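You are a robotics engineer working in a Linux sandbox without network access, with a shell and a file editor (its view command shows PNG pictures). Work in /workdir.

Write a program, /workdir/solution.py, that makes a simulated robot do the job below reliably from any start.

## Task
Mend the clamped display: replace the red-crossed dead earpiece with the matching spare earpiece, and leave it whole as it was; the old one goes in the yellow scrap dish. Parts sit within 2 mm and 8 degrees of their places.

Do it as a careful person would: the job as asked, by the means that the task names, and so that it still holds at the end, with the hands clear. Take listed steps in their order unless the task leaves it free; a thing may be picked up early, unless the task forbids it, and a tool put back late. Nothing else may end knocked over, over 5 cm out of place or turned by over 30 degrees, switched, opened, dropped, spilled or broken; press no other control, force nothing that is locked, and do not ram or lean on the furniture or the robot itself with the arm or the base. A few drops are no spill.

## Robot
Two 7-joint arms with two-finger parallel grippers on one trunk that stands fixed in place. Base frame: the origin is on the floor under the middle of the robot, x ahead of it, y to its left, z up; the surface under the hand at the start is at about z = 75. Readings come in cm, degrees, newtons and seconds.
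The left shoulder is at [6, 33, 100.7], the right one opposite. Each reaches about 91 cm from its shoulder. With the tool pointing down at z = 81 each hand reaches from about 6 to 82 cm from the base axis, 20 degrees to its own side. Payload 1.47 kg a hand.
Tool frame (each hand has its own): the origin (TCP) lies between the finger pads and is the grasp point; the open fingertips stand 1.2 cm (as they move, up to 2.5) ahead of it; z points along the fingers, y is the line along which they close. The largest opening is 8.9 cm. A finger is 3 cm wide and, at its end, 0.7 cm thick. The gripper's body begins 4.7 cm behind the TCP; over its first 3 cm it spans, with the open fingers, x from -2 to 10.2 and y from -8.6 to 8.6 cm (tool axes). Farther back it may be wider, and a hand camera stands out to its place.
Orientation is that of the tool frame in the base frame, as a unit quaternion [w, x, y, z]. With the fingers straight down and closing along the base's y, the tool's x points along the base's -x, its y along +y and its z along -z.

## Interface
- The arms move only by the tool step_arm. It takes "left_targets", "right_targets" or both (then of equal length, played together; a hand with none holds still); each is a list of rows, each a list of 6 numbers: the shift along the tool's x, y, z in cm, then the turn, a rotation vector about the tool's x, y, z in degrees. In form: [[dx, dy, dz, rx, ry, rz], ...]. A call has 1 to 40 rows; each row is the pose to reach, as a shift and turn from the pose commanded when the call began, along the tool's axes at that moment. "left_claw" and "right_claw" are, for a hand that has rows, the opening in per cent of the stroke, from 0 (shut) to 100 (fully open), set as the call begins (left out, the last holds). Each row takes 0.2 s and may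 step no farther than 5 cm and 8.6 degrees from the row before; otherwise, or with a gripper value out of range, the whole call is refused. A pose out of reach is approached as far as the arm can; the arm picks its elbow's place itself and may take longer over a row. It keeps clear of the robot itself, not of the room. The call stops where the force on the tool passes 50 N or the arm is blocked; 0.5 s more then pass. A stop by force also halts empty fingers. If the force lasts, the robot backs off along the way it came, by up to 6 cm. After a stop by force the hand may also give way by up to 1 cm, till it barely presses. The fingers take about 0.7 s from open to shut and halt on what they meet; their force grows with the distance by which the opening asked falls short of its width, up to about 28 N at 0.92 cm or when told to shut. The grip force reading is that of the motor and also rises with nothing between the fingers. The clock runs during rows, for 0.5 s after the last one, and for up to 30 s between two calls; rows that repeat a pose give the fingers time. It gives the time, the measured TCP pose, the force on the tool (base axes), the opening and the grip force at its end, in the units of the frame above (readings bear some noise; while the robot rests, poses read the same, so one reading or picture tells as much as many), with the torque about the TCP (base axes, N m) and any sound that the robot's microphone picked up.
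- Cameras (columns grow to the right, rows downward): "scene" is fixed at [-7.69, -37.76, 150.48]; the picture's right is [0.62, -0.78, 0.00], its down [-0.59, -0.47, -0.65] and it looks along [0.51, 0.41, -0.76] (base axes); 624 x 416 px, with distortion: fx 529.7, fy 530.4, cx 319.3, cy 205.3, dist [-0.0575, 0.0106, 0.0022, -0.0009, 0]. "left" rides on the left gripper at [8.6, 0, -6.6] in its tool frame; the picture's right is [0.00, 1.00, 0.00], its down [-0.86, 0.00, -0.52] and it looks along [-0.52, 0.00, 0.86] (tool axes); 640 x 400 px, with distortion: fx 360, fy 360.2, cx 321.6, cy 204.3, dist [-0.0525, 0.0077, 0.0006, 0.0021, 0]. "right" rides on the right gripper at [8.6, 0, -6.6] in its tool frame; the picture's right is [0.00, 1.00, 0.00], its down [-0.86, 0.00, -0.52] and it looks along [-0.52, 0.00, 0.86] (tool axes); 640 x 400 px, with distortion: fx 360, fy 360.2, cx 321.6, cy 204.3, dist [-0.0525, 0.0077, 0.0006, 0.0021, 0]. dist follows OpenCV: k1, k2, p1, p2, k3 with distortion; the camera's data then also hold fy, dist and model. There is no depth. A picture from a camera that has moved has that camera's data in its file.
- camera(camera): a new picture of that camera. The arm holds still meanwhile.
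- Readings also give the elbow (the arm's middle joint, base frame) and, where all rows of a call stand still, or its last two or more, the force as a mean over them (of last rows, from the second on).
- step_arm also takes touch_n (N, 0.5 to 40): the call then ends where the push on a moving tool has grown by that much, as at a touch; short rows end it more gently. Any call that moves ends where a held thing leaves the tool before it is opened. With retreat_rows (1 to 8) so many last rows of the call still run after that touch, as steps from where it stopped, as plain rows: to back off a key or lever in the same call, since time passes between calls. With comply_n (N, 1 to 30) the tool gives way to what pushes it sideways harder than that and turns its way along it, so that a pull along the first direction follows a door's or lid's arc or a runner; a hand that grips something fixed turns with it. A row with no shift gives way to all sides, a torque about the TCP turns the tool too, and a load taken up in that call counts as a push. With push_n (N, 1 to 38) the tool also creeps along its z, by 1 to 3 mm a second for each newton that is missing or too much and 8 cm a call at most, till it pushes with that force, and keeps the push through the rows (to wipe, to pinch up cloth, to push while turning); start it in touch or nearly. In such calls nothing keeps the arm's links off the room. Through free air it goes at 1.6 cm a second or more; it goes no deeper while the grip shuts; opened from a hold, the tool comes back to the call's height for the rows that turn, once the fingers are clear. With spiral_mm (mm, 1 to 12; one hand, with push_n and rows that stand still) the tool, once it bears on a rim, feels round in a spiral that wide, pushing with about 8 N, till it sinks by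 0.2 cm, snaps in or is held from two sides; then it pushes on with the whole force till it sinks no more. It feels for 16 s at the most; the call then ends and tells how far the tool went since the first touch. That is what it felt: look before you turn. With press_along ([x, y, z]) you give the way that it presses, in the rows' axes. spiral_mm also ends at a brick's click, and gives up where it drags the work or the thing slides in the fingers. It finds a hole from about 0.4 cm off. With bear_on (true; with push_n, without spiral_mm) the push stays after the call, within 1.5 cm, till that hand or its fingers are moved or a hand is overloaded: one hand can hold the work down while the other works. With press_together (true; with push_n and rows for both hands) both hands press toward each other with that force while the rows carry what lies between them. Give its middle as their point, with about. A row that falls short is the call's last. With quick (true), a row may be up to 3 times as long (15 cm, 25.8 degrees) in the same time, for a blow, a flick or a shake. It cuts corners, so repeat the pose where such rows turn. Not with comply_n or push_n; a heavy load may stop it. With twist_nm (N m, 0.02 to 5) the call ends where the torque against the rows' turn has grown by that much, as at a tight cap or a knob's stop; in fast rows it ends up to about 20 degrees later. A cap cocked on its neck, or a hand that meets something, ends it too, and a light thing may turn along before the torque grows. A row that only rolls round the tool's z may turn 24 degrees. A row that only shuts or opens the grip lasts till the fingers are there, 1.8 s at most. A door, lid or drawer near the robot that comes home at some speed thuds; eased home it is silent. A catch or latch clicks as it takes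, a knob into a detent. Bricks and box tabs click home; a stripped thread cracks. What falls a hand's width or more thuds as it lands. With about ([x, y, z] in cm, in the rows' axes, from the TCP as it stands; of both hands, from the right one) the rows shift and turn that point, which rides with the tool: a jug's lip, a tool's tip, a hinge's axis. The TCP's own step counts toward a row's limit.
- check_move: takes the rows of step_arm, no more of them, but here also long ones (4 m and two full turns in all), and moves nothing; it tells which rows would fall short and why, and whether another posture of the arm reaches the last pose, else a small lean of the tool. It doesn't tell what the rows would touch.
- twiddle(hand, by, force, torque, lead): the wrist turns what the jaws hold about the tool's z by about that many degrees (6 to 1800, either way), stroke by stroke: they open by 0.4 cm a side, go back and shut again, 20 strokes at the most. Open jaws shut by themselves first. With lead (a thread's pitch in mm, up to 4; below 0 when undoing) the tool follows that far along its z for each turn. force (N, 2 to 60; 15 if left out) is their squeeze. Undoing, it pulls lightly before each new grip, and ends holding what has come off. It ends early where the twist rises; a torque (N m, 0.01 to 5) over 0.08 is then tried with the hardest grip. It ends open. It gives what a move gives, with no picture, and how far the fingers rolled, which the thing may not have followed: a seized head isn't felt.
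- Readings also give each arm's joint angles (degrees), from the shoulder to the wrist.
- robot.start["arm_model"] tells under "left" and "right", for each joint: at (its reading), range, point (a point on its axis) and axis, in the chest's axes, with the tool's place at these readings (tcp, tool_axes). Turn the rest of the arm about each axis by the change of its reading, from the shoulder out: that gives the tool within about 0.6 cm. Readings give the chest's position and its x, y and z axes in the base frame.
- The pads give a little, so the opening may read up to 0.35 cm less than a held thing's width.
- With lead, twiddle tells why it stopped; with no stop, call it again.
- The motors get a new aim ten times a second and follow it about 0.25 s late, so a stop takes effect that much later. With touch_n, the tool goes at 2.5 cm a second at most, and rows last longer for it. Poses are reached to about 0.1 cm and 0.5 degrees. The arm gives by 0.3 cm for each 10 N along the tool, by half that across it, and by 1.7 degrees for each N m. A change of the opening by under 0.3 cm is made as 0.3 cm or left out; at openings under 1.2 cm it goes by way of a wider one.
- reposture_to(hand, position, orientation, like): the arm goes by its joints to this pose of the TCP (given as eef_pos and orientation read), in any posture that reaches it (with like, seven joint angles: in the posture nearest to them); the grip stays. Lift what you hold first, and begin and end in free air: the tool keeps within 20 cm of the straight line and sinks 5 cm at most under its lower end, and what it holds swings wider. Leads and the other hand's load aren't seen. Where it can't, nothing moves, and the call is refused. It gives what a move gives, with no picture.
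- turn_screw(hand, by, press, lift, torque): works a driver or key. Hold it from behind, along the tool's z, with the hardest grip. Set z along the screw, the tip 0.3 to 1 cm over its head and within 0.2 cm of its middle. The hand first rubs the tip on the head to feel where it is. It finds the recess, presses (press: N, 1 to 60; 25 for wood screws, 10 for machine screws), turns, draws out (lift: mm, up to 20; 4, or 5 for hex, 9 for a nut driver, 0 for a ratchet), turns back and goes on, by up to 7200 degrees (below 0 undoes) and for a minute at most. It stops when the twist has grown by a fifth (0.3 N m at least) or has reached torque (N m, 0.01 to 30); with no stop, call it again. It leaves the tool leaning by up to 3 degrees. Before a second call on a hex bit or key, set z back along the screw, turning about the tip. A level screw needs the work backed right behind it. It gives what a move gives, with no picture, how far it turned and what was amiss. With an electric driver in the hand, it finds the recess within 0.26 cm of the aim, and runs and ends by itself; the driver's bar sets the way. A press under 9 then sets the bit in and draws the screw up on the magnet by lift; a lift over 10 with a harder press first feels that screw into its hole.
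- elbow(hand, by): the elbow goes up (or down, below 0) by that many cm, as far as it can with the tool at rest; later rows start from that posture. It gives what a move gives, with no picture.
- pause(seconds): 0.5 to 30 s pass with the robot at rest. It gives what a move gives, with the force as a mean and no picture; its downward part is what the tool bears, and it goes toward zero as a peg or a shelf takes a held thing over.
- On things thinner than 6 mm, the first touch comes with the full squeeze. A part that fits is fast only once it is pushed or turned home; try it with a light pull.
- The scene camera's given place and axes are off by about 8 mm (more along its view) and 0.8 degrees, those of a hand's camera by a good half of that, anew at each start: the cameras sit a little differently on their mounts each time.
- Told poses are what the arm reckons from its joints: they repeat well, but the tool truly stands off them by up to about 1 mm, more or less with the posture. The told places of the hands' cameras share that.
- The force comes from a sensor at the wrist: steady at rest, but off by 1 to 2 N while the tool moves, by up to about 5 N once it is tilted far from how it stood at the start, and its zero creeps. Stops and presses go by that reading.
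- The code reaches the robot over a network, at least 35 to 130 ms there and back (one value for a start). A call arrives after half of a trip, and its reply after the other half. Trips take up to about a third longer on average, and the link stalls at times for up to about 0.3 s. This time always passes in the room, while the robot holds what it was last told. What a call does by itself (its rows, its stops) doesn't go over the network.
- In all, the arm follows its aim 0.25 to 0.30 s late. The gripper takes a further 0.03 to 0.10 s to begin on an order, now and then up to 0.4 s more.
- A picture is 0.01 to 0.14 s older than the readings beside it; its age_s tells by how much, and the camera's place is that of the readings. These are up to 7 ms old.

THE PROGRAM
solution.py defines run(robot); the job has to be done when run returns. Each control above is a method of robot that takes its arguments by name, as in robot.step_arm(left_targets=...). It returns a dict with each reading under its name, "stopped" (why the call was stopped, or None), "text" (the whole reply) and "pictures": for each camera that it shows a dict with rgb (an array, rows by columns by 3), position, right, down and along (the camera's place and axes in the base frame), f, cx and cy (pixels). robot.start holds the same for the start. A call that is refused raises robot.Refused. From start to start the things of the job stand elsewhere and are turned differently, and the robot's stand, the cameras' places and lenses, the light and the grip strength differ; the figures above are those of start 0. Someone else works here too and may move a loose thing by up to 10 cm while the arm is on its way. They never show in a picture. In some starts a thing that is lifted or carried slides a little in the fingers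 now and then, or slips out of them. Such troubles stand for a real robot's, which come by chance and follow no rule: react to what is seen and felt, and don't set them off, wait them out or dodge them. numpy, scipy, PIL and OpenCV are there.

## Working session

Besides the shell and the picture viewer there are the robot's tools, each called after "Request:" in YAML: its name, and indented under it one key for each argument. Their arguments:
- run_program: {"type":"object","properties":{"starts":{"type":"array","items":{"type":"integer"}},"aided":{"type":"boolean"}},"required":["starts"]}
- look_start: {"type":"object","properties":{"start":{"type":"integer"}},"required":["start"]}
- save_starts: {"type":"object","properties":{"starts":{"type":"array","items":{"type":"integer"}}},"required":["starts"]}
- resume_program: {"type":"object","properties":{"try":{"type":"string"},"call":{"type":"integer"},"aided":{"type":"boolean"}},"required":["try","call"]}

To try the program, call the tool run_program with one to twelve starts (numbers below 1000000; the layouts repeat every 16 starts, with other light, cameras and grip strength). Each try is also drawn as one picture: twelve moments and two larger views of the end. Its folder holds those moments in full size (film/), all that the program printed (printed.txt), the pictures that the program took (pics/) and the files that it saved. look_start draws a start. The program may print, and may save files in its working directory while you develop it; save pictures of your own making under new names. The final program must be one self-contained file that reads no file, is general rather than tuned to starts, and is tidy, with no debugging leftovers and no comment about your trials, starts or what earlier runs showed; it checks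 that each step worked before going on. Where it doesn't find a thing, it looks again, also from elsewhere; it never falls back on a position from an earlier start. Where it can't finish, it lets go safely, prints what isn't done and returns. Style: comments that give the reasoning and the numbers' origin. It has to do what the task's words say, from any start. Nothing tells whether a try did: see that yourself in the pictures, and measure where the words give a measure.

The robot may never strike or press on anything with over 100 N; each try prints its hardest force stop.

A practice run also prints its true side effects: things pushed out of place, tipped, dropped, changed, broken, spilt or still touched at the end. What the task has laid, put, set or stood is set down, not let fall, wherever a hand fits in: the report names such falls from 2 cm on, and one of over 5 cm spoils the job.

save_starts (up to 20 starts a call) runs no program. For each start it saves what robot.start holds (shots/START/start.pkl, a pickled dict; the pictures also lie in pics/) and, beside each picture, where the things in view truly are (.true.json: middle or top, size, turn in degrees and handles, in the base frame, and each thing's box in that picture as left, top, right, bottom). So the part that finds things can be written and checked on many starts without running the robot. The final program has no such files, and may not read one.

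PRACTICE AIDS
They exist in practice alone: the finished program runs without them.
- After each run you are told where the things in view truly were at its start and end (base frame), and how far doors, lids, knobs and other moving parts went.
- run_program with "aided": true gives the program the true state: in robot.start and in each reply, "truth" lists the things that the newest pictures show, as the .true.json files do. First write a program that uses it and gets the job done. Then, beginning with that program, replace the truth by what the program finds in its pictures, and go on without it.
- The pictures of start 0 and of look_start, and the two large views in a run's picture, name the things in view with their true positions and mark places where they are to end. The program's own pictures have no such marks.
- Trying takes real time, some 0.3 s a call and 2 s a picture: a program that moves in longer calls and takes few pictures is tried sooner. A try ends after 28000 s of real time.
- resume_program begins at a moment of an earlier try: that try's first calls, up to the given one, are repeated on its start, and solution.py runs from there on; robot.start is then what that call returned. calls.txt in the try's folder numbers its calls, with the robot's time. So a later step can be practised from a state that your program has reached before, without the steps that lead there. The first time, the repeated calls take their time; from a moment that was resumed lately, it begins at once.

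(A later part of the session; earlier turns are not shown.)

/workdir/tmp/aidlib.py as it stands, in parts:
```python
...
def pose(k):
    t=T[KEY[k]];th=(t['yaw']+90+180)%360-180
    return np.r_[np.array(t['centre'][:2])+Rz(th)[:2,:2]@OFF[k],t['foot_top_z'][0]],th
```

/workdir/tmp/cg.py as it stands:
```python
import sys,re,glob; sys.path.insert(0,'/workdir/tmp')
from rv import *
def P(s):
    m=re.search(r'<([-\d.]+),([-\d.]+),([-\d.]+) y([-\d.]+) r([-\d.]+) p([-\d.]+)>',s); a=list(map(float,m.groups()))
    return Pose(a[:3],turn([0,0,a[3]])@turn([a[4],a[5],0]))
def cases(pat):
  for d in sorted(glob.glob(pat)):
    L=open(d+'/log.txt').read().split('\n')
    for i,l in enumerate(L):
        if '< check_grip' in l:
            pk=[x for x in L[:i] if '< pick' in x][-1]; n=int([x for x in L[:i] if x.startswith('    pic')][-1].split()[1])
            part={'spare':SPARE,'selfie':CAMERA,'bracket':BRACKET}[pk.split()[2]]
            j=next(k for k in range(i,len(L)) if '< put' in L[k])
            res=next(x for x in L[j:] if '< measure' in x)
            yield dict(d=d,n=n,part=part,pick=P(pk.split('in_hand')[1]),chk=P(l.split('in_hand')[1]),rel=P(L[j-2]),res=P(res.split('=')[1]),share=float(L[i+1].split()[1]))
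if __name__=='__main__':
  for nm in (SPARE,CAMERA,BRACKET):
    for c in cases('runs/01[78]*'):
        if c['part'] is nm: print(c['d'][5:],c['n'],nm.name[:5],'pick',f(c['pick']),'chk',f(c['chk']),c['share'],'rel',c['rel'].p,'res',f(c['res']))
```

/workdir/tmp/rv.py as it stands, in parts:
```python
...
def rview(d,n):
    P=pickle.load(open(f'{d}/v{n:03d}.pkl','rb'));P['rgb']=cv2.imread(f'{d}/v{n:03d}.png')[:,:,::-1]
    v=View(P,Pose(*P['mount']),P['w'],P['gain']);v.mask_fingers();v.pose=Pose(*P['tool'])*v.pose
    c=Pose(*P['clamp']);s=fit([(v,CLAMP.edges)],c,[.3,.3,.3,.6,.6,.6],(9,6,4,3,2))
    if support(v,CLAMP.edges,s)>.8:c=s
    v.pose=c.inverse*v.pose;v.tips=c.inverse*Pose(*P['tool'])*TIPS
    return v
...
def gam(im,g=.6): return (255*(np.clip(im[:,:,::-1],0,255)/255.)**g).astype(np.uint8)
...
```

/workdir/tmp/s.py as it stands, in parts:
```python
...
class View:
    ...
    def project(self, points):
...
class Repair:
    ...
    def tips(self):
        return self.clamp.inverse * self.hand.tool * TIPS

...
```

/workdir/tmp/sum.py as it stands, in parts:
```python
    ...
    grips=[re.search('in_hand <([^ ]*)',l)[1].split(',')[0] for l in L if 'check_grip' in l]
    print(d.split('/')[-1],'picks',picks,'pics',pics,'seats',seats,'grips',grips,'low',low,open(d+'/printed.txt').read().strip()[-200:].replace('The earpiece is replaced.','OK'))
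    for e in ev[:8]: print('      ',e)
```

Request:
run_program:
  starts: [44,45,46,47,48,49,50,51]

```text
start 44: the program ran to its end; ended at 269 s after 212 calls; force stops 0; side effects: none; picture: runs/019_start44/film.png
truly, at the start (base frame, cm): matching spare earpiece middle [38.5, -5.0, 76.2], turned -95.0 degrees; earpiece bracket middle [48.2, -3.0, 77.1], turned -90.0 degrees; red-crossed dead earpiece middle [49.4, -4.0, 76.9], turned -90.0 degrees; yellow scrap dish top [36.3, -25.5, 75.4], turned -92.0 degrees; broad spare earpiece middle [38.8, 0.7, 76.2], turned -95.0 degrees; yellow scrap dish middle [36.3, -25.5, 75.8], turned -92.0 degrees; glue brush middle [57.0, 8.8, 75.4], turned -90.0 degrees; test button middle [59.5, 17.5, 77.3], slid to -0.0 (shut 0.0, open 0.2); narrow spare earpiece middle [38.2, -10.1, 76.2], turned -95.0 degrees; curing button middle [62.0, -29.0, 81.3], slid to -0.0 (shut 0.0, open 0.2); logic board middle [58.5, -1.0, 75.1], turned -86.0 degrees; cleaner lid middle [68.3, -8.5, 86.7], turned to -0.0 degrees (shut 0.0, open 105.0); red spares mat middle [38.2, -6.8, 75.5], turned -95.0 degrees; charging pad middle [64.5, 8.2, 75.5], turned -90.0 degrees; speaker tester middle [62.5, 20.5, 76.3], turned -90.0 degrees; glue pot lid middle [58.8, -15.3, 76.6], turned -90.0 degrees
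truly, at the end (base frame, cm): matching spare earpiece middle [42.1, -4.6, 75.5], turned -112.0 degrees; selfie camera middle [51.7, -9.0, 77.0], turned -90.0 degrees; earpiece bracket middle [49.4, 11.4, 75.4], turned 86.0 degrees; red-crossed dead earpiece middle [36.4, -25.3, 75.6], turned -123.0 degrees; yellow scrap dish top [36.3, -25.5, 75.4], turned -92.0 degrees; broad spare earpiece middle [38.8, 0.7, 76.2], turned -95.0 degrees; narrow spare earpiece middle [38.2, -10.1, 76.2], turned -95.0 degrees; red spares mat middle [38.2, -6.8, 75.5], turned -95.0 degrees; logic board middle [58.5, -1.0, 75.1], turned -86.0 degrees; logic board middle [58.5, -8.5, 75.1], turned -95.0 degrees; glue pot lid middle [58.8, -15.3, 76.6], turned -90.0 degrees; glue brush middle [57.0, 8.8, 75.4], turned -90.0 degrees; ultraviolet glue pot middle [58.8, -15.3, 75.9], turned -90.0 degrees; cleaner start button middle [62.6, -13.5, 78.3], slid to -0.0 (shut 0.0, open 0.2); cleaner lid middle [68.3, -8.5, 86.7], turned to -0.0 degrees (shut 0.0, open 105.0); yellow scrap dish middle [36.3, -25.5, 75.8], turned -92.0 degrees
truly, parts that move: test button slides from 0 (shut) to 2 (open) mm: -0 at the start, -0 to -0 on the way, -0 at the end; curing button slides from 0 (shut) to 2 (open) mm: -0 at the start, -0 to -0 on the way, -0 at the end; cleaner lid turns from 0 (shut) to 105 (open) degrees: -0 at the start, -0 to -0 on the way, -0 at the end; cleaner start button slides from 0 (shut) to 2 (open) mm: -0 at the start, -0 to -0 on the way, -0 at the end; heat dial turns from 0 (shut) to 180 (open) degrees: 0 at the start, 0 to 0 on the way, 0 at the end; curing drawer slides from 0 (shut) to 150 (open) mm: 0 at the start, 0 to 0 on the way, 0 at the end
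Stopped: the spare earpiece doesn't go home. Not done: put in the spare earpiece; press the selfie camera back in; press the bracket back on.

start 45: the program ran to its end; ended at 396 s after 295 calls; force stops 0; side effects: none; picture: runs/019_start45/film.png
truly, at the start (base frame, cm): matching spare earpiece middle [33.2, -6.9, 76.2], turned -91.0 degrees; earpiece bracket middle [43.2, -8.0, 77.1], turned -90.0 degrees; red-crossed dead earpiece middle [44.4, -9.0, 76.9], turned -90.0 degrees; yellow scrap dish top [36.8, -32.2, 75.4], turned -76.0 degrees; curing button middle [57.0, -34.0, 81.3], slid to -0.0 (shut 0.0, open 0.2); yellow scrap dish middle [36.8, -32.2, 75.8], turned -76.0 degrees; glue pot lid middle [53.8, -20.3, 76.6], turned -90.0 degrees; ultraviolet glue pot middle [53.8, -20.3, 75.9], turned -90.0 degrees; cleaner start button middle [57.6, -18.5, 78.3], slid to -0.0 (shut 0.0, open 0.2); curing drawer middle [60.4, -30.5, 76.5], slid to 0.0 (shut 0.0, open 15.0); cleaner lid middle [63.3, -13.5, 86.7], turned to -0.0 degrees (shut 0.0, open 105.0); curing box middle [63.5, -30.5, 78.1], turned -90.0 degrees; broad spare earpiece middle [33.1, -1.2, 76.2], turned -91.0 degrees; logic board middle [53.5, -13.5, 75.1], turned -95.0 degrees; narrow spare earpiece middle [33.2, -11.9, 76.2], turned -91.0 degrees; ultrasonic cleaner middle [63.5, -13.5, 80.7], turned -90.0 degrees
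truly, at the end (base frame, cm): matching spare earpiece middle [44.4, -9.0, 76.9], turned -90.0 degrees; selfie camera middle [42.4, -8.0, 77.0], turned -90.0 degrees; earpiece bracket middle [43.4, -6.1, 76.9], turned -98.0 degrees; red-crossed dead earpiece middle [37.0, -30.9, 75.6], turned -81.0 degrees; yellow scrap dish top [36.8, -32.2, 75.4], turned -76.0 degrees; broad spare earpiece middle [33.1, -1.2, 76.2], turned -91.0 degrees; narrow spare earpiece middle [33.2, -11.9, 76.2], turned -91.0 degrees; red spares mat middle [33.0, -8.7, 75.5], turned -91.0 degrees; logic board middle [53.5, -6.0, 75.1], turned -86.0 degrees; glue brush middle [52.0, 3.8, 75.4], turned -90.0 degrees; logic board middle [53.5, -13.5, 75.1], turned -95.0 degrees; glue pot lid middle [53.8, -20.3, 76.6], turned -90.0 degrees; ultraviolet glue pot middle [53.8, -20.3, 75.9], turned -90.0 degrees; cleaner lid middle [63.3, -13.5, 86.7], turned to -0.0 degrees (shut 0.0, open 105.0); cleaner start button middle [57.6, -18.5, 78.3], slid to -0.0 (shut 0.0, open 0.2); charging pad middle [59.5, 3.2, 75.5], turned -90.0 degrees
truly, parts that move: curing button slides from 0 (shut) to 2 (open) mm: -0 at the start, -0 to -0 on the way, -0 at the end; cleaner start button slides from 0 (shut) to 2 (open) mm: -0 at the start, -0 to -0 on the way, -0 at the end; curing drawer slides from 0 (shut) to 150 (open) mm: 0 at the start, 0 to 0 on the way, 0 at the end; cleaner lid turns from 0 (shut) to 105 (open) degrees: -0 at the start, -0 to -0 on the way, -0 at the end; test button slides from 0 (shut) to 2 (open) mm: -0 at the start, -0 to -0 on the way, -0 at the end; heat dial turns from 0 (shut) to 180 (open) degrees: 0 at the start, 0 to 0 on the way, 0 at the end
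Stopped: the bracket doesn't show clearly. Not done: press the bracket back on.

start 46: the program ran to its end; ended at 317 s after 237 calls; force stops 0; side effects: none; picture: runs/019_start46/film.png
truly, at the start (base frame, cm): matching spare earpiece middle [37.2, -2.0, 76.2], turned -93.0 degrees; earpiece bracket middle [48.2, -3.0, 77.1], turned -90.0 degrees; red-crossed dead earpiece middle [49.4, -4.0, 76.9], turned -90.0 degrees; yellow scrap dish top [41.1, -31.0, 75.4], turned -97.0 degrees; yellow scrap dish middle [41.1, -31.0, 75.8], turned -97.0 degrees; broad spare earpiece middle [37.4, 3.7, 76.2], turned -93.0 degrees; curing button middle [62.0, -29.0, 81.3], slid to -0.0 (shut 0.0, open 0.2); test button middle [59.5, 17.5, 77.3], slid to -0.0 (shut 0.0, open 0.2); narrow spare earpiece middle [37.0, -7.1, 76.2], turned -93.0 degrees; glue brush middle [57.0, 8.8, 75.4], turned -90.0 degrees; glue pot lid middle [58.8, -15.3, 76.6], turned -90.0 degrees; ultraviolet glue pot middle [58.8, -15.3, 75.9], turned -90.0 degrees; red spares mat middle [37.0, -3.8, 75.5], turned -93.0 degrees; speaker tester middle [62.5, 20.5, 76.3], turned -90.0 degrees; cleaner start button middle [62.6, -13.5, 78.3], slid to -0.0 (shut 0.0, open 0.2); cleaner lid middle [68.3, -8.5, 86.7], turned to -0.0 degrees (shut 0.0, open 105.0)
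truly, at the end (base frame, cm): matching spare earpiece middle [49.4, -4.0, 76.9], turned -90.0 degrees; earpiece bracket middle [48.2, -3.0, 77.1], turned -90.0 degrees; red-crossed dead earpiece middle [41.1, -31.0, 75.6], turned -97.0 degrees; yellow scrap dish top [41.1, -31.0, 75.4], turned -97.0 degrees; logic board middle [58.5, -1.0, 75.1], turned -86.0 degrees; narrow spare earpiece middle [37.0, -7.1, 76.2], turned -93.0 degrees; red spares mat middle [37.0, -3.8, 75.5], turned -93.0 degrees; logic board middle [58.5, -8.5, 75.1], turned -95.0 degrees; broad spare earpiece middle [37.4, 3.7, 76.2], turned -93.0 degrees; cleaner lid middle [68.3, -8.5, 86.7], turned to -0.0 degrees (shut 0.0, open 105.0); glue pot lid middle [58.8, -15.3, 76.6], turned -90.0 degrees; glue brush middle [57.0, 8.8, 75.4], turned -90.0 degrees; cleaner start button middle [62.6, -13.5, 78.3], slid to -0.0 (shut 0.0, open 0.2); ultraviolet glue pot middle [58.8, -15.3, 75.9], turned -90.0 degrees; ultrasonic cleaner middle [68.5, -8.5, 80.7], turned -90.0 degrees; charging pad middle [64.5, 8.2, 75.5], turned -90.0 degrees
truly, parts that move: curing button slides from 0 (shut) to 2 (open) mm: -0 at the start, -0 to -0 on the way, -0 at the end; test button slides from 0 (shut) to 2 (open) mm: -0 at the start, -0 to -0 on the way, -0 at the end; cleaner start button slides from 0 (shut) to 2 (open) mm: -0 at the start, -0 to -0 on the way, -0 at the end; cleaner lid turns from 0 (shut) to 105 (open) degrees: -0 at the start, -0 to -0 on the way, -0 at the end; curing drawer slides from 0 (shut) to 150 (open) mm: 0 at the start, 0 to 0 on the way, 0 at the end
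The earpiece is replaced.

start 47: the program ran to its end; ended at 479 s after 380 calls; force stops 0; side effects: none; picture: runs/019_start47/film.png
truly, at the start (base frame, cm): matching spare earpiece middle [37.0, -4.9, 76.2], turned -88.0 degrees; earpiece bracket middle [48.2, -3.0, 77.1], turned -90.0 degrees; red-crossed dead earpiece middle [49.4, -4.0, 76.9], turned -90.0 degrees; yellow scrap dish top [39.1, -28.8, 75.4], turned -97.0 degrees; yellow scrap dish middle [39.1, -28.8, 75.8], turned -97.0 degrees; curing button middle [62.0, -29.0, 81.3], slid to -0.0 (shut 0.0, open 0.2); broad spare earpiece middle [36.6, 0.8, 76.2], turned -88.0 degrees; narrow spare earpiece middle [37.2, -10.0, 76.2], turned -88.0 degrees; glue pot lid middle [58.8, -15.3, 76.6], turned -90.0 degrees; red spares mat middle [36.9, -6.7, 75.5], turned -88.0 degrees; ultraviolet glue pot middle [58.8, -15.3, 75.9], turned -90.0 degrees; cleaner start button middle [62.6, -13.5, 78.3], slid to -0.0 (shut 0.0, open 0.2); cleaner lid middle [68.3, -8.5, 86.7], turned to -0.0 degrees (shut 0.0, open 105.0); curing drawer middle [65.4, -25.5, 76.5], slid to 0.0 (shut 0.0, open 15.0); glue brush middle [57.0, 8.8, 75.4], turned -90.0 degrees; curing box middle [68.5, -25.5, 78.1], turned -90.0 degrees
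truly, at the end (base frame, cm): matching spare earpiece middle [49.5, -4.0, 76.9], turned -89.0 degrees; earpiece bracket middle [48.8, 0.8, 76.0], turned 105.0 degrees; red-crossed dead earpiece middle [39.2, -28.7, 75.6], turned -97.0 degrees; yellow scrap dish top [39.1, -28.8, 75.4], turned -97.0 degrees; test button middle [59.5, 17.5, 77.3], slid to -0.0 (shut 0.0, open 0.2); speaker tester middle [62.5, 20.5, 76.3], turned -90.0 degrees; glue brush middle [57.0, 8.8, 75.4], turned -90.0 degrees; heat dial middle [60.3, 31.4, 77.9], turned to 0.0 degrees (shut 0.0, open 180.0); charging pad middle [64.5, 8.2, 75.5], turned -90.0 degrees; logic board middle [58.5, -1.0, 75.1], turned -86.0 degrees; slim earpiece speaker middle [76.3, 13.9, 75.6], turned -80.0 degrees; green parts dish middle [76.2, 23.0, 75.9], turned -90.0 degrees; red parts dish middle [76.2, 13.8, 75.9], turned -90.0 degrees; heating plate middle [68.5, 38.0, 78.4], turned -90.0 degrees; broad spare earpiece middle [36.6, 0.8, 76.2], turned -88.0 degrees; heating plate switch middle [61.3, 46.0, 78.2], turned to -9.0 degrees (shut -9.0, open 9.0)
truly, parts that move: curing button slides from 0 (shut) to 2 (open) mm: -0 at the start, -0 to -0 on the way, -0 at the end; cleaner start button slides from 0 (shut) to 2 (open) mm: -0 at the start, -0 to -0 on the way, -0 at the end; cleaner lid turns from 0 (shut) to 105 (open) degrees: -0 at the start, -0 to -0 on the way, -0 at the end; curing drawer slides from 0 (shut) to 150 (open) mm: 0 at the start, 0 to 0 on the way, 0 at the end; test button slides from 0 (shut) to 2 (open) mm: -0 at the start, -0 to -0 on the way, -0 at the end; heat dial turns from 0 (shut) to 180 (open) degrees: 0 at the start, 0 to 0 on the way, 0 at the end; heating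 plate switch turns from -9 (shut) to 9 (open) degrees: -9 at the start, -9 to -9 on the way, -9 at the end
Stopped: the bracket doesn't go home. Not done: press the bracket back on.

start 48: the program ran to its end; ended at 191 s after 154 calls; force stops 0; side effects: none; picture: runs/019_start48/film.png
truly, at the start (base frame, cm): matching spare earpiece middle [33.3, -7.1, 76.2], turned -100.0 degrees; earpiece bracket middle [43.2, -8.0, 77.1], turned -90.0 degrees; red-crossed dead earpiece middle [44.4, -9.0, 76.9], turned -90.0 degrees; yellow scrap dish top [36.3, -26.7, 75.4], turned -69.0 degrees; cleaner lid middle [63.3, -13.5, 86.7], turned to -0.0 degrees (shut 0.0, open 105.0); glue brush middle [52.0, 3.8, 75.4], turned -90.0 degrees; test button middle [54.5, 12.5, 77.3], slid to -0.0 (shut 0.0, open 0.2); charging pad middle [59.5, 3.2, 75.5], turned -90.0 degrees; logic board middle [53.5, -6.0, 75.1], turned -86.0 degrees; ultrasonic cleaner middle [63.5, -13.5, 80.7], turned -90.0 degrees; blue bottle cap middle [81.0, -6.5, 91.3], turned -90.0 degrees; speaker tester middle [57.5, 15.5, 76.3], turned -90.0 degrees; curing button middle [57.0, -34.0, 81.3], slid to -0.0 (shut 0.0, open 0.2); logic board middle [53.5, -13.5, 75.1], turned -95.0 degrees; cleaner start button middle [57.6, -18.5, 78.3], slid to -0.0 (shut 0.0, open 0.2); broad spare earpiece middle [34.1, -1.5, 76.2], turned -100.0 degrees
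truly, at the end (base frame, cm): matching spare earpiece middle [33.3, -7.1, 76.2], turned -100.0 degrees; selfie camera middle [43.7, -9.7, 77.0], turned -113.0 degrees; earpiece bracket middle [43.6, -2.3, 75.4], turned -89.0 degrees; red-crossed dead earpiece middle [44.5, -9.0, 76.9], turned -90.0 degrees; yellow scrap dish top [36.3, -26.7, 75.4], turned -69.0 degrees; narrow spare earpiece middle [32.5, -12.1, 76.2], turned -100.0 degrees; red spares mat middle [32.8, -8.8, 75.5], turned -100.0 degrees; broad spare earpiece middle [34.1, -1.5, 76.2], turned -100.0 degrees; logic board middle [53.5, -6.0, 75.1], turned -86.0 degrees; logic board middle [53.5, -13.5, 75.1], turned -95.0 degrees; cleaner lid middle [63.3, -13.5, 86.7], turned to -0.0 degrees (shut 0.0, open 105.0); glue pot lid middle [53.8, -20.3, 76.6], turned -90.0 degrees; cleaner start button middle [57.6, -18.5, 78.3], slid to -0.0 (shut 0.0, open 0.2); ultraviolet glue pot middle [53.8, -20.3, 75.9], turned -90.0 degrees; glue brush middle [52.0, 3.8, 75.4], turned -90.0 degrees; yellow scrap dish middle [36.3, -26.7, 75.8], turned -69.0 degrees
truly, parts that move: cleaner lid turns from 0 (shut) to 105 (open) degrees: -0 at the start, -0 to -0 on the way, -0 at the end; test button slides from 0 (shut) to 2 (open) mm: -0 at the start, -0 to -0 on the way, -0 at the end; curing button slides from 0 (shut) to 2 (open) mm: -0 at the start, -0 to -0 on the way, -0 at the end; cleaner start button slides from 0 (shut) to 2 (open) mm: -0 at the start, -0 to -0 on the way, -0 at the end; heat dial turns from 0 (shut) to 180 (open) degrees: 0 at the start, 0 to 0 on the way, 0 at the end; curing drawer slides from 0 (shut) to 150 (open) mm: 0 at the start, 0 to 0 on the way, 0 at the end
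Stopped: the selfie camera doesn't come away. Not done: take out the selfie camera; lay the dead earpiece in the dish; put in the spare earpiece; press the selfie camera back in; press the bracket back on.

start 49: the program ran to its end; ended at 297 s after 243 calls; force stops 0; side effects: none; picture: runs/019_start49/film.png
truly, at the start (base frame, cm): matching spare earpiece middle [31.9, -1.2, 76.2], turned -85.0 degrees; earpiece bracket middle [43.2, -3.0, 77.1], turned -90.0 degrees; red-crossed dead earpiece middle [44.4, -4.0, 76.9], turned -90.0 degrees; yellow scrap dish top [34.1, -29.4, 75.4], turned -79.0 degrees; broad spare earpiece middle [31.2, 4.4, 76.2], turned -85.0 degrees; curing button middle [57.0, -29.0, 81.3], slid to -0.0 (shut 0.0, open 0.2); yellow scrap dish middle [34.1, -29.4, 75.8], turned -79.0 degrees; red spares mat middle [31.9, -3.1, 75.5], turned -85.0 degrees; narrow spare earpiece middle [32.4, -6.3, 76.2], turned -85.0 degrees; glue brush middle [52.0, 8.8, 75.4], turned -90.0 degrees; test button middle [54.5, 17.5, 77.3], slid to -0.0 (shut 0.0, open 0.2); cleaner lid middle [63.3, -8.5, 86.7], turned to -0.0 degrees (shut 0.0, open 105.0); logic board middle [53.5, -1.0, 75.1], turned -86.0 degrees; glue pot lid middle [53.8, -15.3, 76.6], turned -90.0 degrees; charging pad middle [59.5, 8.2, 75.5], turned -90.0 degrees; ultraviolet glue pot middle [53.8, -15.3, 75.9], turned -90.0 degrees
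truly, at the end (base frame, cm): matching spare earpiece middle [31.9, -1.2, 76.2], turned -85.0 degrees; selfie camera middle [46.8, -9.0, 77.0], turned -91.0 degrees; earpiece bracket middle [43.5, 3.6, 75.4], turned 92.0 degrees; red-crossed dead earpiece middle [40.8, -19.5, 75.2], turned -68.0 degrees; yellow scrap dish top [34.1, -29.4, 75.4], turned -79.0 degrees; yellow scrap dish middle [34.1, -29.4, 75.8], turned -79.0 degrees; glue pot lid middle [53.8, -15.3, 76.6], turned -90.0 degrees; ultraviolet glue pot middle [53.8, -15.3, 75.9], turned -90.0 degrees; narrow spare earpiece middle [32.4, -6.3, 76.2], turned -85.0 degrees; curing button middle [57.0, -29.0, 81.3], slid to -0.0 (shut 0.0, open 0.2); cleaner start button middle [57.6, -13.5, 78.3], slid to -0.0 (shut 0.0, open 0.2); logic board middle [53.5, -8.5, 75.1], turned -95.0 degrees; red spares mat middle [31.9, -3.1, 75.5], turned -85.0 degrees; cleaner lid middle [63.3, -8.5, 86.7], turned to -0.0 degrees (shut 0.0, open 105.0); curing drawer middle [60.4, -25.5, 76.5], slid to 0.0 (shut 0.0, open 15.0); logic board middle [53.5, -1.0, 75.1], turned -86.0 degrees
truly, parts that move: curing button slides from 0 (shut) to 2 (open) mm: -0 at the start, -0 to -0 on the way, -0 at the end; test button slides from 0 (shut) to 2 (open) mm: -0 at the start, -0 to -0 on the way, -0 at the end; cleaner lid turns from 0 (shut) to 105 (open) degrees: -0 at the start, -0 to -0 on the way, -0 at the end; heat dial turns from 0 (shut) to 180 (open) degrees: 0 at the start, 0 to 0 on the way, 0 at the end; heating plate switch turns from -9 (shut) to 9 (open) degrees: -9 at the start, -9 to -9 on the way, -9 at the end; cleaner start button slides from 0 (shut) to 2 (open) mm: -0 at the start, -0 to -0 on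 the way, -0 at the end; curing drawer slides from 0 (shut) to 150 (open) mm: 0 at the start, 0 to 0 on the way, 0 at the end
Stopped: the dead earpiece doesn't get into the dish. Not done: lay the dead earpiece in the dish; put in the spare earpiece; press the selfie camera back in; press the bracket back on.

start 50: the program ran to its end; ended at 274 s after 205 calls; force stops 0; side effects: none; picture: runs/019_start50/film.png
truly, at the start (base frame, cm): matching spare earpiece middle [43.3, -15.5, 76.2], turned -86.0 degrees; selfie camera middle [52.4, -13.0, 77.0], turned -90.0 degrees; earpiece bracket middle [53.2, -13.0, 77.1], turned -90.0 degrees; red-crossed dead earpiece middle [54.4, -14.0, 76.9], turned -90.0 degrees; yellow scrap dish top [49.2, -41.2, 75.4], turned -112.0 degrees; yellow scrap dish middle [49.2, -41.2, 75.8], turned -112.0 degrees; curing button middle [67.0, -39.0, 81.3], slid to -0.0 (shut 0.0, open 0.2); broad spare earpiece middle [42.7, -9.9, 76.2], turned -86.0 degrees; narrow spare earpiece middle [43.7, -20.6, 76.2], turned -86.0 degrees; yellow microfibre cloth middle [69.8, -51.2, 75.1], its own corners [[61.6, -43.3, 75.1], [61.9, -59.0, 75.1], [77.6, -59.0, 75.1], [77.3, -43.2, 75.1]], 100% lying open; new screen middle [33.7, -70.7, 75.1], turned 180.0 degrees; curing drawer middle [70.4, -35.5, 76.5], slid to 0.0 (shut 0.0, open 15.0); glue pot lid middle [63.8, -25.3, 76.6], turned -90.0 degrees; red spares mat middle [43.3, -17.3, 75.5], turned -86.0 degrees; ultraviolet glue pot middle [63.8, -25.3, 75.9], turned -90.0 degrees; curing box middle [73.5, -35.5, 78.1], turned -90.0 degrees
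truly, at the end (base frame, cm): matching spare earpiece middle [43.3, -15.5, 76.2], turned -86.0 degrees; selfie camera middle [55.3, -16.7, 77.0], turned -91.0 degrees; earpiece bracket middle [53.7, -6.5, 75.4], turned -90.0 degrees; red-crossed dead earpiece middle [53.3, -19.1, 76.9], turned -97.0 degrees; yellow scrap dish top [49.2, -41.2, 75.4], turned -112.0 degrees; narrow spare earpiece middle [43.7, -20.6, 76.2], turned -86.0 degrees; red spares mat middle [43.3, -17.3, 75.5], turned -86.0 degrees; glue pot lid middle [63.8, -25.3, 76.6], turned -90.0 degrees; logic board middle [63.5, -18.5, 75.1], turned -95.0 degrees; cleaner lid middle [73.3, -18.5, 86.7], turned to -0.0 degrees (shut 0.0, open 105.0); broad spare earpiece middle [42.7, -9.9, 76.2], turned -86.0 degrees; ultraviolet glue pot middle [63.8, -25.3, 75.9], turned -90.0 degrees; logic board middle [63.5, -11.0, 75.1], turned -86.0 degrees; ultrasonic cleaner middle [73.5, -18.5, 80.7], turned -90.0 degrees; glue brush middle [62.0, -1.2, 75.4], turned -90.0 degrees; curing button middle [67.0, -39.0, 81.3], slid to -0.0 (shut 0.0, open 0.2)
truly, parts that move: curing button slides from 0 (shut) to 2 (open) mm: -0 at the start, -0 to -0 on the way, -0 at the end; curing drawer slides from 0 (shut) to 150 (open) mm: 0 at the start, 0 to 0 on the way, 0 at the end; cleaner start button slides from 0 (shut) to 2 (open) mm: -0 at the start, -0 to -0 on the way, -0 at the end; cleaner lid turns from 0 (shut) to 105 (open) degrees: -0 at the start, -0 to -0 on the way, -0 at the end; test button slides from 0 (shut) to 2 (open) mm: -0 at the start, -0 to -0 on the way, -0 at the end
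Stopped: the dead earpiece doesn't get into the dish. Not done: lay the dead earpiece in the dish; put in the spare earpiece; press the selfie camera back in; press the bracket back on.

start 51: the program ran to its end; ended at 173 s after 155 calls; force stops 0; side effects: none; picture: runs/019_start51/film.png
truly, at the start (base frame, cm): matching spare earpiece middle [32.8, -0.3, 76.2], turned -92.0 degrees; earpiece bracket middle [43.2, -3.0, 77.1], turned -90.0 degrees; red-crossed dead earpiece middle [44.4, -4.0, 76.9], turned -90.0 degrees; yellow scrap dish top [44.3, -25.4, 75.4], turned -81.0 degrees; glue brush middle [52.0, 8.8, 75.4], turned -90.0 degrees; test button middle [54.5, 17.5, 77.3], slid to -0.0 (shut 0.0, open 0.2); broad spare earpiece middle [32.9, 5.4, 76.2], turned -92.0 degrees; cleaner lid middle [63.3, -8.5, 86.7], turned to -0.0 degrees (shut 0.0, open 105.0); logic board middle [53.5, -1.0, 75.1], turned -86.0 degrees; charging pad middle [59.5, 8.2, 75.5], turned -90.0 degrees; speaker tester middle [57.5, 20.5, 76.3], turned -90.0 degrees; red spares mat middle [32.6, -2.1, 75.5], turned -92.0 degrees; narrow spare earpiece middle [32.7, -5.4, 76.2], turned -92.0 degrees; logic board middle [53.5, -8.5, 75.1], turned -95.0 degrees; ultrasonic cleaner middle [63.5, -8.5, 80.7], turned -90.0 degrees; curing button middle [57.0, -29.0, 81.3], slid to -0.0 (shut 0.0, open 0.2)
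truly, at the end (base frame, cm): matching spare earpiece middle [32.8, -0.3, 76.2], turned -92.0 degrees; selfie camera middle [43.7, -4.5, 77.0], turned -90.0 degrees; earpiece bracket middle [43.7, 3.4, 75.4], turned -90.0 degrees; red-crossed dead earpiece middle [44.9, -4.0, 77.0], turned -91.0 degrees; yellow scrap dish top [44.3, -25.4, 75.4], turned -81.0 degrees; narrow spare earpiece middle [32.7, -5.4, 76.2], turned -92.0 degrees; red spares mat middle [32.6, -2.1, 75.5], turned -92.0 degrees; logic board middle [53.5, -1.0, 75.1], turned -86.0 degrees; logic board middle [53.5, -8.5, 75.1], turned -95.0 degrees; broad spare earpiece middle [32.9, 5.4, 76.2], turned -92.0 degrees; cleaner lid middle [63.3, -8.5, 86.7], turned to -0.0 degrees (shut 0.0, open 105.0); glue pot lid middle [53.8, -15.3, 76.6], turned -90.0 degrees; cleaner start button middle [57.6, -13.5, 78.3], slid to -0.0 (shut 0.0, open 0.2); ultraviolet glue pot middle [53.8, -15.3, 75.9], turned -90.0 degrees; glue brush middle [52.0, 8.8, 75.4], turned -90.0 degrees; ultrasonic cleaner middle [63.5, -8.5, 80.7], turned -90.0 degrees
truly, parts that move: test button slides from 0 (shut) to 2 (open) mm: -0 at the start, -0 to -0 on the way, -0 at the end; cleaner lid turns from 0 (shut) to 105 (open) degrees: -0 at the start, -0 to -0 on the way, -0 at the end; curing button slides from 0 (shut) to 2 (open) mm: -0 at the start, -0 to -0 on the way, -0 at the end; heat dial turns from 0 (shut) to 180 (open) degrees: 0 at the start, 0 to 0 on the way, 0 at the end; cleaner start button slides from 0 (shut) to 2 (open) mm: -0 at the start, -0 to -0 on the way, -0 at the end; curing drawer slides from 0 (shut) to 150 (open) mm: 0 at the start, 0 to 0 on the way, 0 at the end
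Stopped: the selfie camera doesn't come away. Not done: take out the selfie camera; lay the dead earpiece in the dish; put in the spare earpiece; press the selfie camera back in; press the bracket back on.
```

```bash
cd /workdir; cp tmp/clean.py tmp/good2.py; for d in runs/019*; do echo "== $d"; grep -E "INJECT|< pick|detect.*None|>> (scrap|install|set_aside)" $d/log.txt | sed -E 's/in_hand.*//; s/earpiece //; s/selfie //' | cut -c1-90 | awk '/INJECT|>>/{n=0} {n++; if(n<=4)print}' | tail -n +3; done
```

```text
== runs/019_start44
  < pick bracket <0.03,-0.01,-0.03 y-0.1 r-0.1 p-1.2> = True 
    INJECT left the tool <0.25,3.25,1.33 y-0.2 r-0.2 p-0.3>
>> set_aside camera
  < pick camera <0.01,-0.01,-0.02 y0.3 r-0.8 p-0.0> = True 
>> scrap 
    detect bracket None [0.81 0.79 0.77 0.75]
  < pick dead <0.01,-0.02,0.01 y0.3 r0.2 p0.2> = True 
    INJECT left the tool <-11.78,-20.87,0.87 y-2.2 r0.2 p-0.4>
>> install spare earpiece
    detect bracket None [0.6  0.58 0.54 0.54]
  < pick spare <-10.91,-0.93,-0.59 y-4.6 r0.4 p0.9> = True 
    INJECT left the tool <-6.46,-0.64,0.91 y-3.2 r0.2 p-0.2>
    detect bracket None [0.6  0.54 0.52 0.52]
  < pick spare <-6.90,-0.22,-1.32 y-21.9 r0.6 p0.6> = False 
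    detect bracket None [0.58 0.58 0.56 0.56]
== runs/019_start45
    INJECT left the tool <0.24,2.76,1.39 y-0.2 r-0.1 p0.4>
>> set_aside camera
  < pick camera <-0.00,-0.02,-0.03 y0.0 r-1.2 p0.3> = True 
>> scrap 
    detect bracket None [0.77 0.73 0.71 0.71]
  < pick dead <0.04,-0.02,-0.03 y0.4 r0.1 p-0.3> = True 
    INJECT left the tool <-6.68,-22.28,0.93 y13.5 r-0.2 p0.0>
>> install spare earpiece
    detect bracket None [0.6  0.56 0.54 0.54]
  < pick spare <-11.30,2.14,-0.60 y-0.6 r0.9 p0.6> = True 
>> install camera
    detect bracket None [0.62 0.58 0.56 0.52]
  < pick camera <4.28,-6.01,-0.05 y0.3 r-1.1 p0.0> = True 
>> install bracket
  < pick bracket <-0.63,8.83,-1.82 y-2.6 r0.1 p-1.0> = True 
    INJECT left the tool <-0.06,1.71,1.38 y-0.6 r-0.1 p0.3>
    detect bracket None [0.6  0.56 0.46 0.46]
    detect bracket None [0.83 0.83 0.83 0.78]
    detect bracket None [0.6  0.58 0.56 0.55]
== runs/019_start46
>> set_aside camera
  < pick camera <0.00,-0.01,-0.03 y0.1 r-0.4 p0.1> = True 
>> scrap 
  < pick dead <0.01,-0.02,0.01 y0.3 r0.2 p-0.1> = True 
    INJECT left the tool <-5.45,-21.05,0.98 y-4.7 r-0.0 p-0.3>
  < pick dead <-5.93,-20.57,-1.79 y-13.7 r0.3 p-0.1> = True 
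>> install spare earpiece
  < pick spare <-12.17,2.03,-0.77 y-3.3 r0.4 p0.4> = True 
    INJECT left the tool <-3.27,0.69,0.97 y-1.1 r0.1 p-0.3>
    detect spare None [0.62 0.6  0.46 0.45]
  < pick spare <-5.33,0.68,-1.24 y-0.2 r1.2 p-32.0> = True 
>> install camera
  < pick camera <4.32,-6.06,-0.03 y0.1 r-0.9 p0.2> = True 
>> install bracket
  < pick bracket <0.46,6.52,-1.70 y0.0 r0.0 p-0.9> = True 
    INJECT left the tool <0.36,5.54,1.40 y-0.1 r0.0 p-0.1>
  < pick bracket <0.28,5.43,-1.62 y-2.1 r-0.0 p0.2> = True 
== runs/019_start47
>> set_aside camera
  < pick camera <-0.00,-0.02,-0.03 y0.1 r-1.2 p0.7> = True 
>> scrap 
  < pick dead <0.02,-0.03,-0.00 y0.2 r-0.0 p0.0> = True 
    INJECT left the tool <0.39,-1.94,0.89 y-0.1 r-0.1 p0.0>
  < pick dead <-0.29,-1.76,-0.00 y3.3 r-0.8 p-0.2> = True 
>> install spare earpiece
  < pick spare <-12.43,-0.98,-0.79 y2.0 r-0.1 p-0.2> = False 
  < pick spare <-12.40,-0.93,-0.71 y1.4 r0.2 p0.5> = True 
    INJECT left the tool <-5.61,-0.44,0.92 y0.8 r-0.4 p-0.2>
    detect spare None [0.68 0.5  0.5  0.48]
  < pick spare <-8.17,-0.57,-1.31 y0.5 r-0.3 p8.0> = False 
  < pick spare <-8.21,-0.62,-1.23 y-0.9 r0.2 p8.2> = True 
>> install camera
  < pick camera <4.38,-5.95,-0.03 y0.6 r-0.2 p0.2> = True 
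>> install bracket
  < pick bracket <0.46,6.52,-1.71 y-0.8 r-0.7 p-0.2> = True 
    INJECT left the tool <0.48,5.83,1.38 y-0.8 r-0.0 p0.0>
    detect bracket None [0.75 0.75 0.69 0.67]
    detect bracket None [0.78 0.76 0.76 0.74]
    detect bracket None [0.71 0.71 0.69 0.69]
== runs/019_start48
    INJECT left the tool <0.41,5.54,1.42 y-0.0 r0.1 p0.2>
>> set_aside camera
  < pick camera <-0.03,-0.03,0.01 y-0.0 r-1.8 p1.3> = True 
    INJECT left the tool <-1.67,-1.12,0.51 y-0.2 r0.2 p0.4>
  < pick camera <0.86,-2.47,-0.00 y-31.8 r4.6 p0.5> = False 
  < pick camera <0.87,-2.46,-0.01 y-31.9 r5.4 p0.3> = False 
  < pick camera <0.90,-2.41,0.01 y-32.0 r3.9 p0.1> = False 
== runs/019_start49
    INJECT left the tool <0.22,2.55,1.41 y-0.1 r0.3 p-0.1>
    detect bracket None [0.83 0.77 0.75 0.75]
>> set_aside camera
  < pick camera <-0.00,-0.02,-0.03 y0.1 r-1.0 p-0.0> = True 
    INJECT left the tool <-0.98,-2.10,0.54 y-0.1 r-0.0 p0.4>
  < pick camera <1.56,-2.18,-0.01 y-1.7 r0.6 p-0.8> = False 
  < pick camera <1.56,-2.40,-0.03 y-2.2 r0.9 p-0.8> = True 
>> scrap 
    detect bracket None [0.62 0.62 0.56 0.56]
  < pick dead <0.02,0.03,-0.04 y-0.1 r0.3 p-0.2> = True 
    INJECT left the tool <-3.58,-13.83,0.90 y3.4 r-0.1 p-0.2>
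    detect bracket None [0.67 0.67 0.6  0.58]
  < pick dead <-3.89,-16.08,-1.80 y21.8 r0.9 p0.1> = False 
    detect bracket None [0.56 0.56 0.56 0.54]
== runs/019_start50
>> set_aside camera
  < pick camera <0.00,-0.02,-0.03 y0.1 r-1.2 p0.3> = True 
    INJECT left the tool <-0.11,-3.32,0.52 y-0.1 r0.2 p-0.1>
>> scrap 
  < pick dead <0.02,0.01,-0.02 y-0.5 r0.2 p-0.2> = True 
    INJECT left the tool <-0.16,-4.74,0.93 y0.0 r-0.5 p-0.4>
  < pick dead <-1.04,-4.99,0.02 y-6.8 r0.2 p0.2> = False 
  < pick dead <-1.04,-4.99,0.01 y-6.8 r0.2 p0.1> = False 
  < pick dead <-1.04,-4.99,0.00 y-6.8 r0.5 p-0.1> = False 
== runs/019_start51
>> set_aside camera
  < pick camera <0.01,-0.01,-0.03 y0.1 r-0.5 p-0.2> = True 
    INJECT left the tool <-1.37,-1.58,0.46 y0.1 r0.1 p-0.1>
  < pick camera <1.27,-1.85,-0.02 y-0.9 r-0.0 p-1.0> = False 
  < pick camera <1.26,-1.89,-0.01 y-1.3 r-0.5 p-0.7> = False 
  < pick camera <1.31,-1.75,-0.01 y-0.4 r-0.4 p-0.4> = False 
```

```bash
cd /workdir; cat > tmp/last.py <<'EOF'
"close-up of the last far view that was followed by a failed pick / last pictures"
import sys,re,glob; sys.path.insert(0,'/workdir/tmp')
from cg import *
ims=[]
for d in sorted(sum([glob.glob(a) for a in sys.argv[1:]],[])):
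    if 'replaced' in open(d+'/printed.txt').read(): continue
    L=open(d+'/log.txt').read().split('\n')
    i=max(k for k,l in enumerate(L) if l.startswith('    detect') and 'None' not in l and 'dish' not in l)
    n=int([x for x in L[:i] if x.startswith('    pic')][-1].split()[1]); pose=P(L[i])
    v=rview(d,n); uv=v.project(pose.p[None])[0]
    im=cv2.resize(gam(cv2.imread(f'{d}/v{n:03d}.png')[:,:,::-1],.6),None,fx=1.5,fy=1.5,interpolation=cv2.INTER_CUBIC)
    im=cv2.getRectSubPix(im,(450,450),tuple(map(float,uv*1.5))); cv2.putText(im,d[-2:]+' v%d'%n,(5,20),0,.7,(0,255,0),2); ims.append(im)
while len(ims)%4: ims.append(0*ims[0])
cv2.imwrite('/workdir/tmp/o.png',np.vstack([np.hstack(ims[i:i+4]) for i in range(0,len(ims),4)]))
EOF
python3 tmp/last.py 'runs/019*'
```

```text
(no output)
```

View /workdir/tmp/o.png

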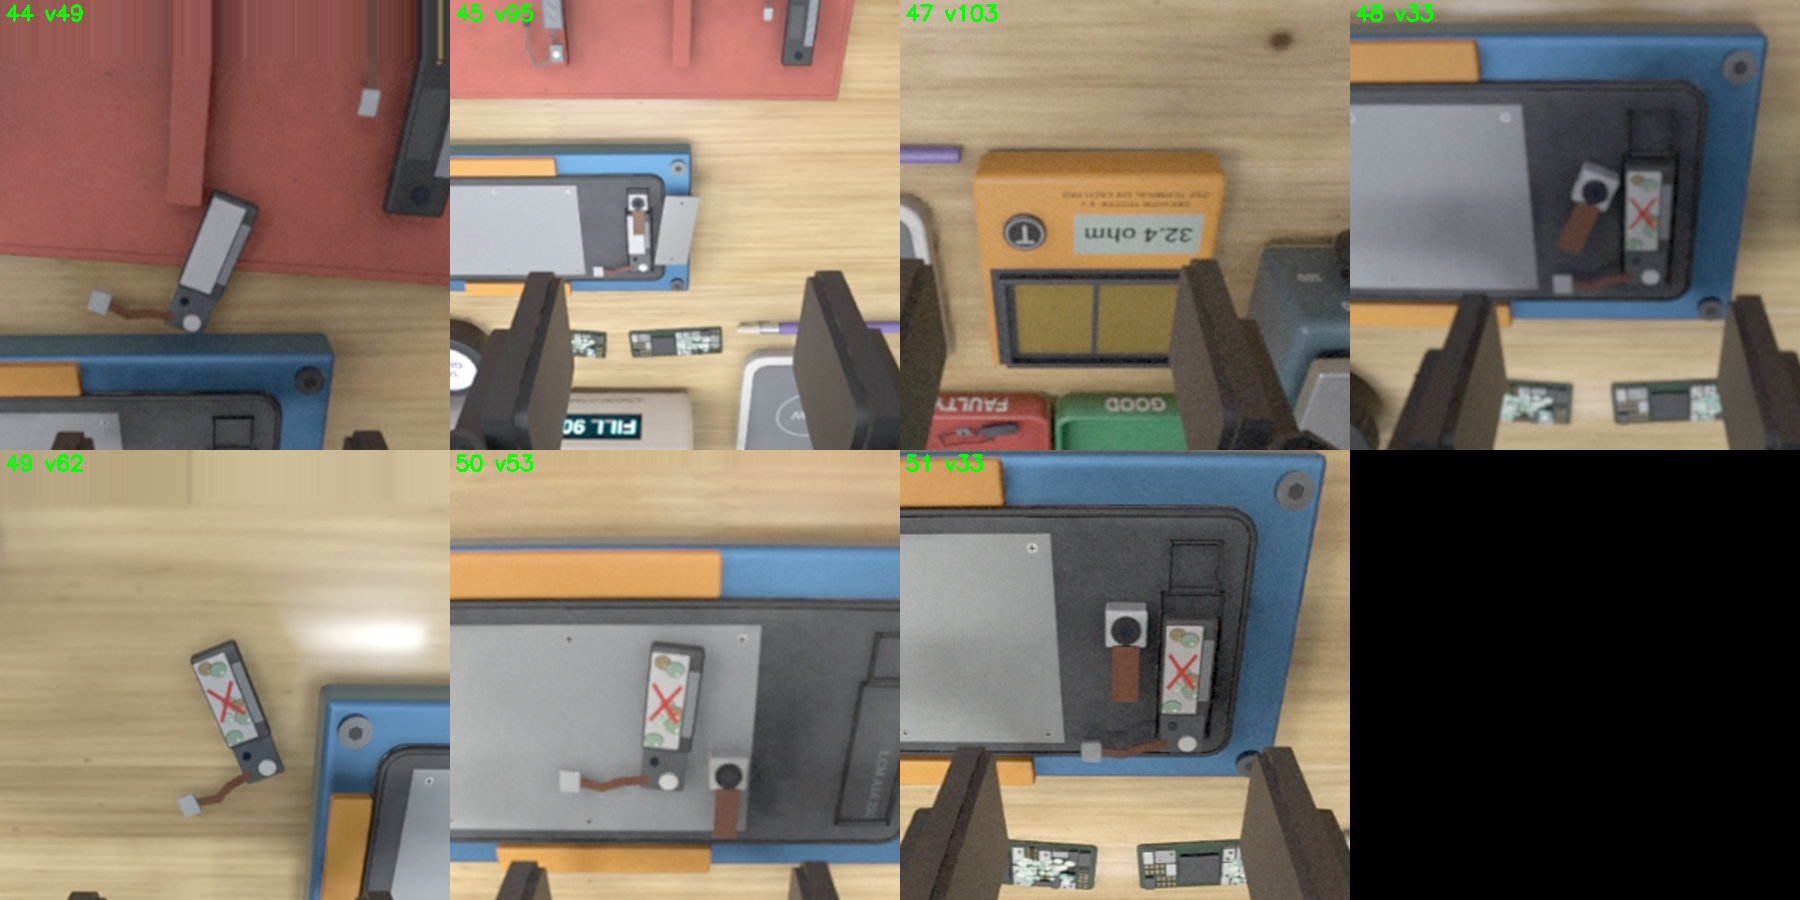

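```bash
cd /workdir; cat > tmp/after.py <<'EOF'
"first picture after each drop"
import sys,re,glob; sys.path.insert(0,'/workdir/tmp')
from cg import *
ims=[]; key=sys.argv[1]
for d in sorted(sum([glob.glob(a) for a in sys.argv[2:]],[])):
    L=open(d+'/log.txt').read().split('\n')
    for i,l in enumerate(L):
        if 'left the tool' in l and re.search(key,[x for x in L[:i] if '< pick' in x][-1]):
            n=int([x for x in L[i:] if x.startswith('    pic')][0].split()[1]); t=P(l)
            v=rview(d,n)
            if v.tips.p[2]>5: n+=1; v=rview(d,n)
            uv=v.project(np.array([[t.p[0],t.p[1],-.5]]))[0]
            im=cv2.resize(gam(cv2.imread(f'{d}/v{n:03d}.png')[:,:,::-1],.6),None,fx=1.3,fy=1.3,interpolation=cv2.INTER_CUBIC)
            im=cv2.getRectSubPix(im,(400,400),tuple(map(float,uv*1.3))); cv2.putText(im,d[-2:]+' v%d'%n,(5,20),0,.7,(0,255,0),2); ims.append(im)
while len(ims)%4: ims.append(0*ims[0])
cv2.imwrite('/workdir/tmp/o.png',np.vstack([np.hstack(ims[i:i+4]) for i in range(0,len(ims),4)]))
EOF
python3 tmp/after.py bracket 'runs/019*'; grep -A12 INJECT runs/019_start44/log.txt | grep -E "detect|find" | head -3;  grep -A32 INJECT runs/019_start49/log.txt | grep -E "detect|find" | head -5
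```

```text
    detect bracket <-0.00,4.45,-1.80 y-0.4 r-0.8 p6.9> [0.92 0.92 0.75 0.75]
  < find bracket = view <-0.00,4.45,-1.80 y-0.4 r-0.8 p6.9>
    detect scrap dish <-11.82,-22.52,-1.82 y-2.4 r-0.2 p-1.7> [0.99 0.63 0.53 0.47]
    detect bracket None [0.83 0.77 0.75 0.75]
    detect bracket <-0.05,6.57,-1.47 y1.8 r1.0 p7.2> [0.94 0.94 0.71 0.71]
    detect bracket <0.10,6.56,-2.04 y2.0 r0.5 p4.6> [0.9  0.85 0.85 0.83]
  < find bracket = view <0.10,6.56,-2.04 y2.0 r0.5 p4.6>
    detect selfie camera <0.01,-0.01,-0.05 y0.2 r-0.3 p0.2> [1.   1.   0.64 0.62]
```

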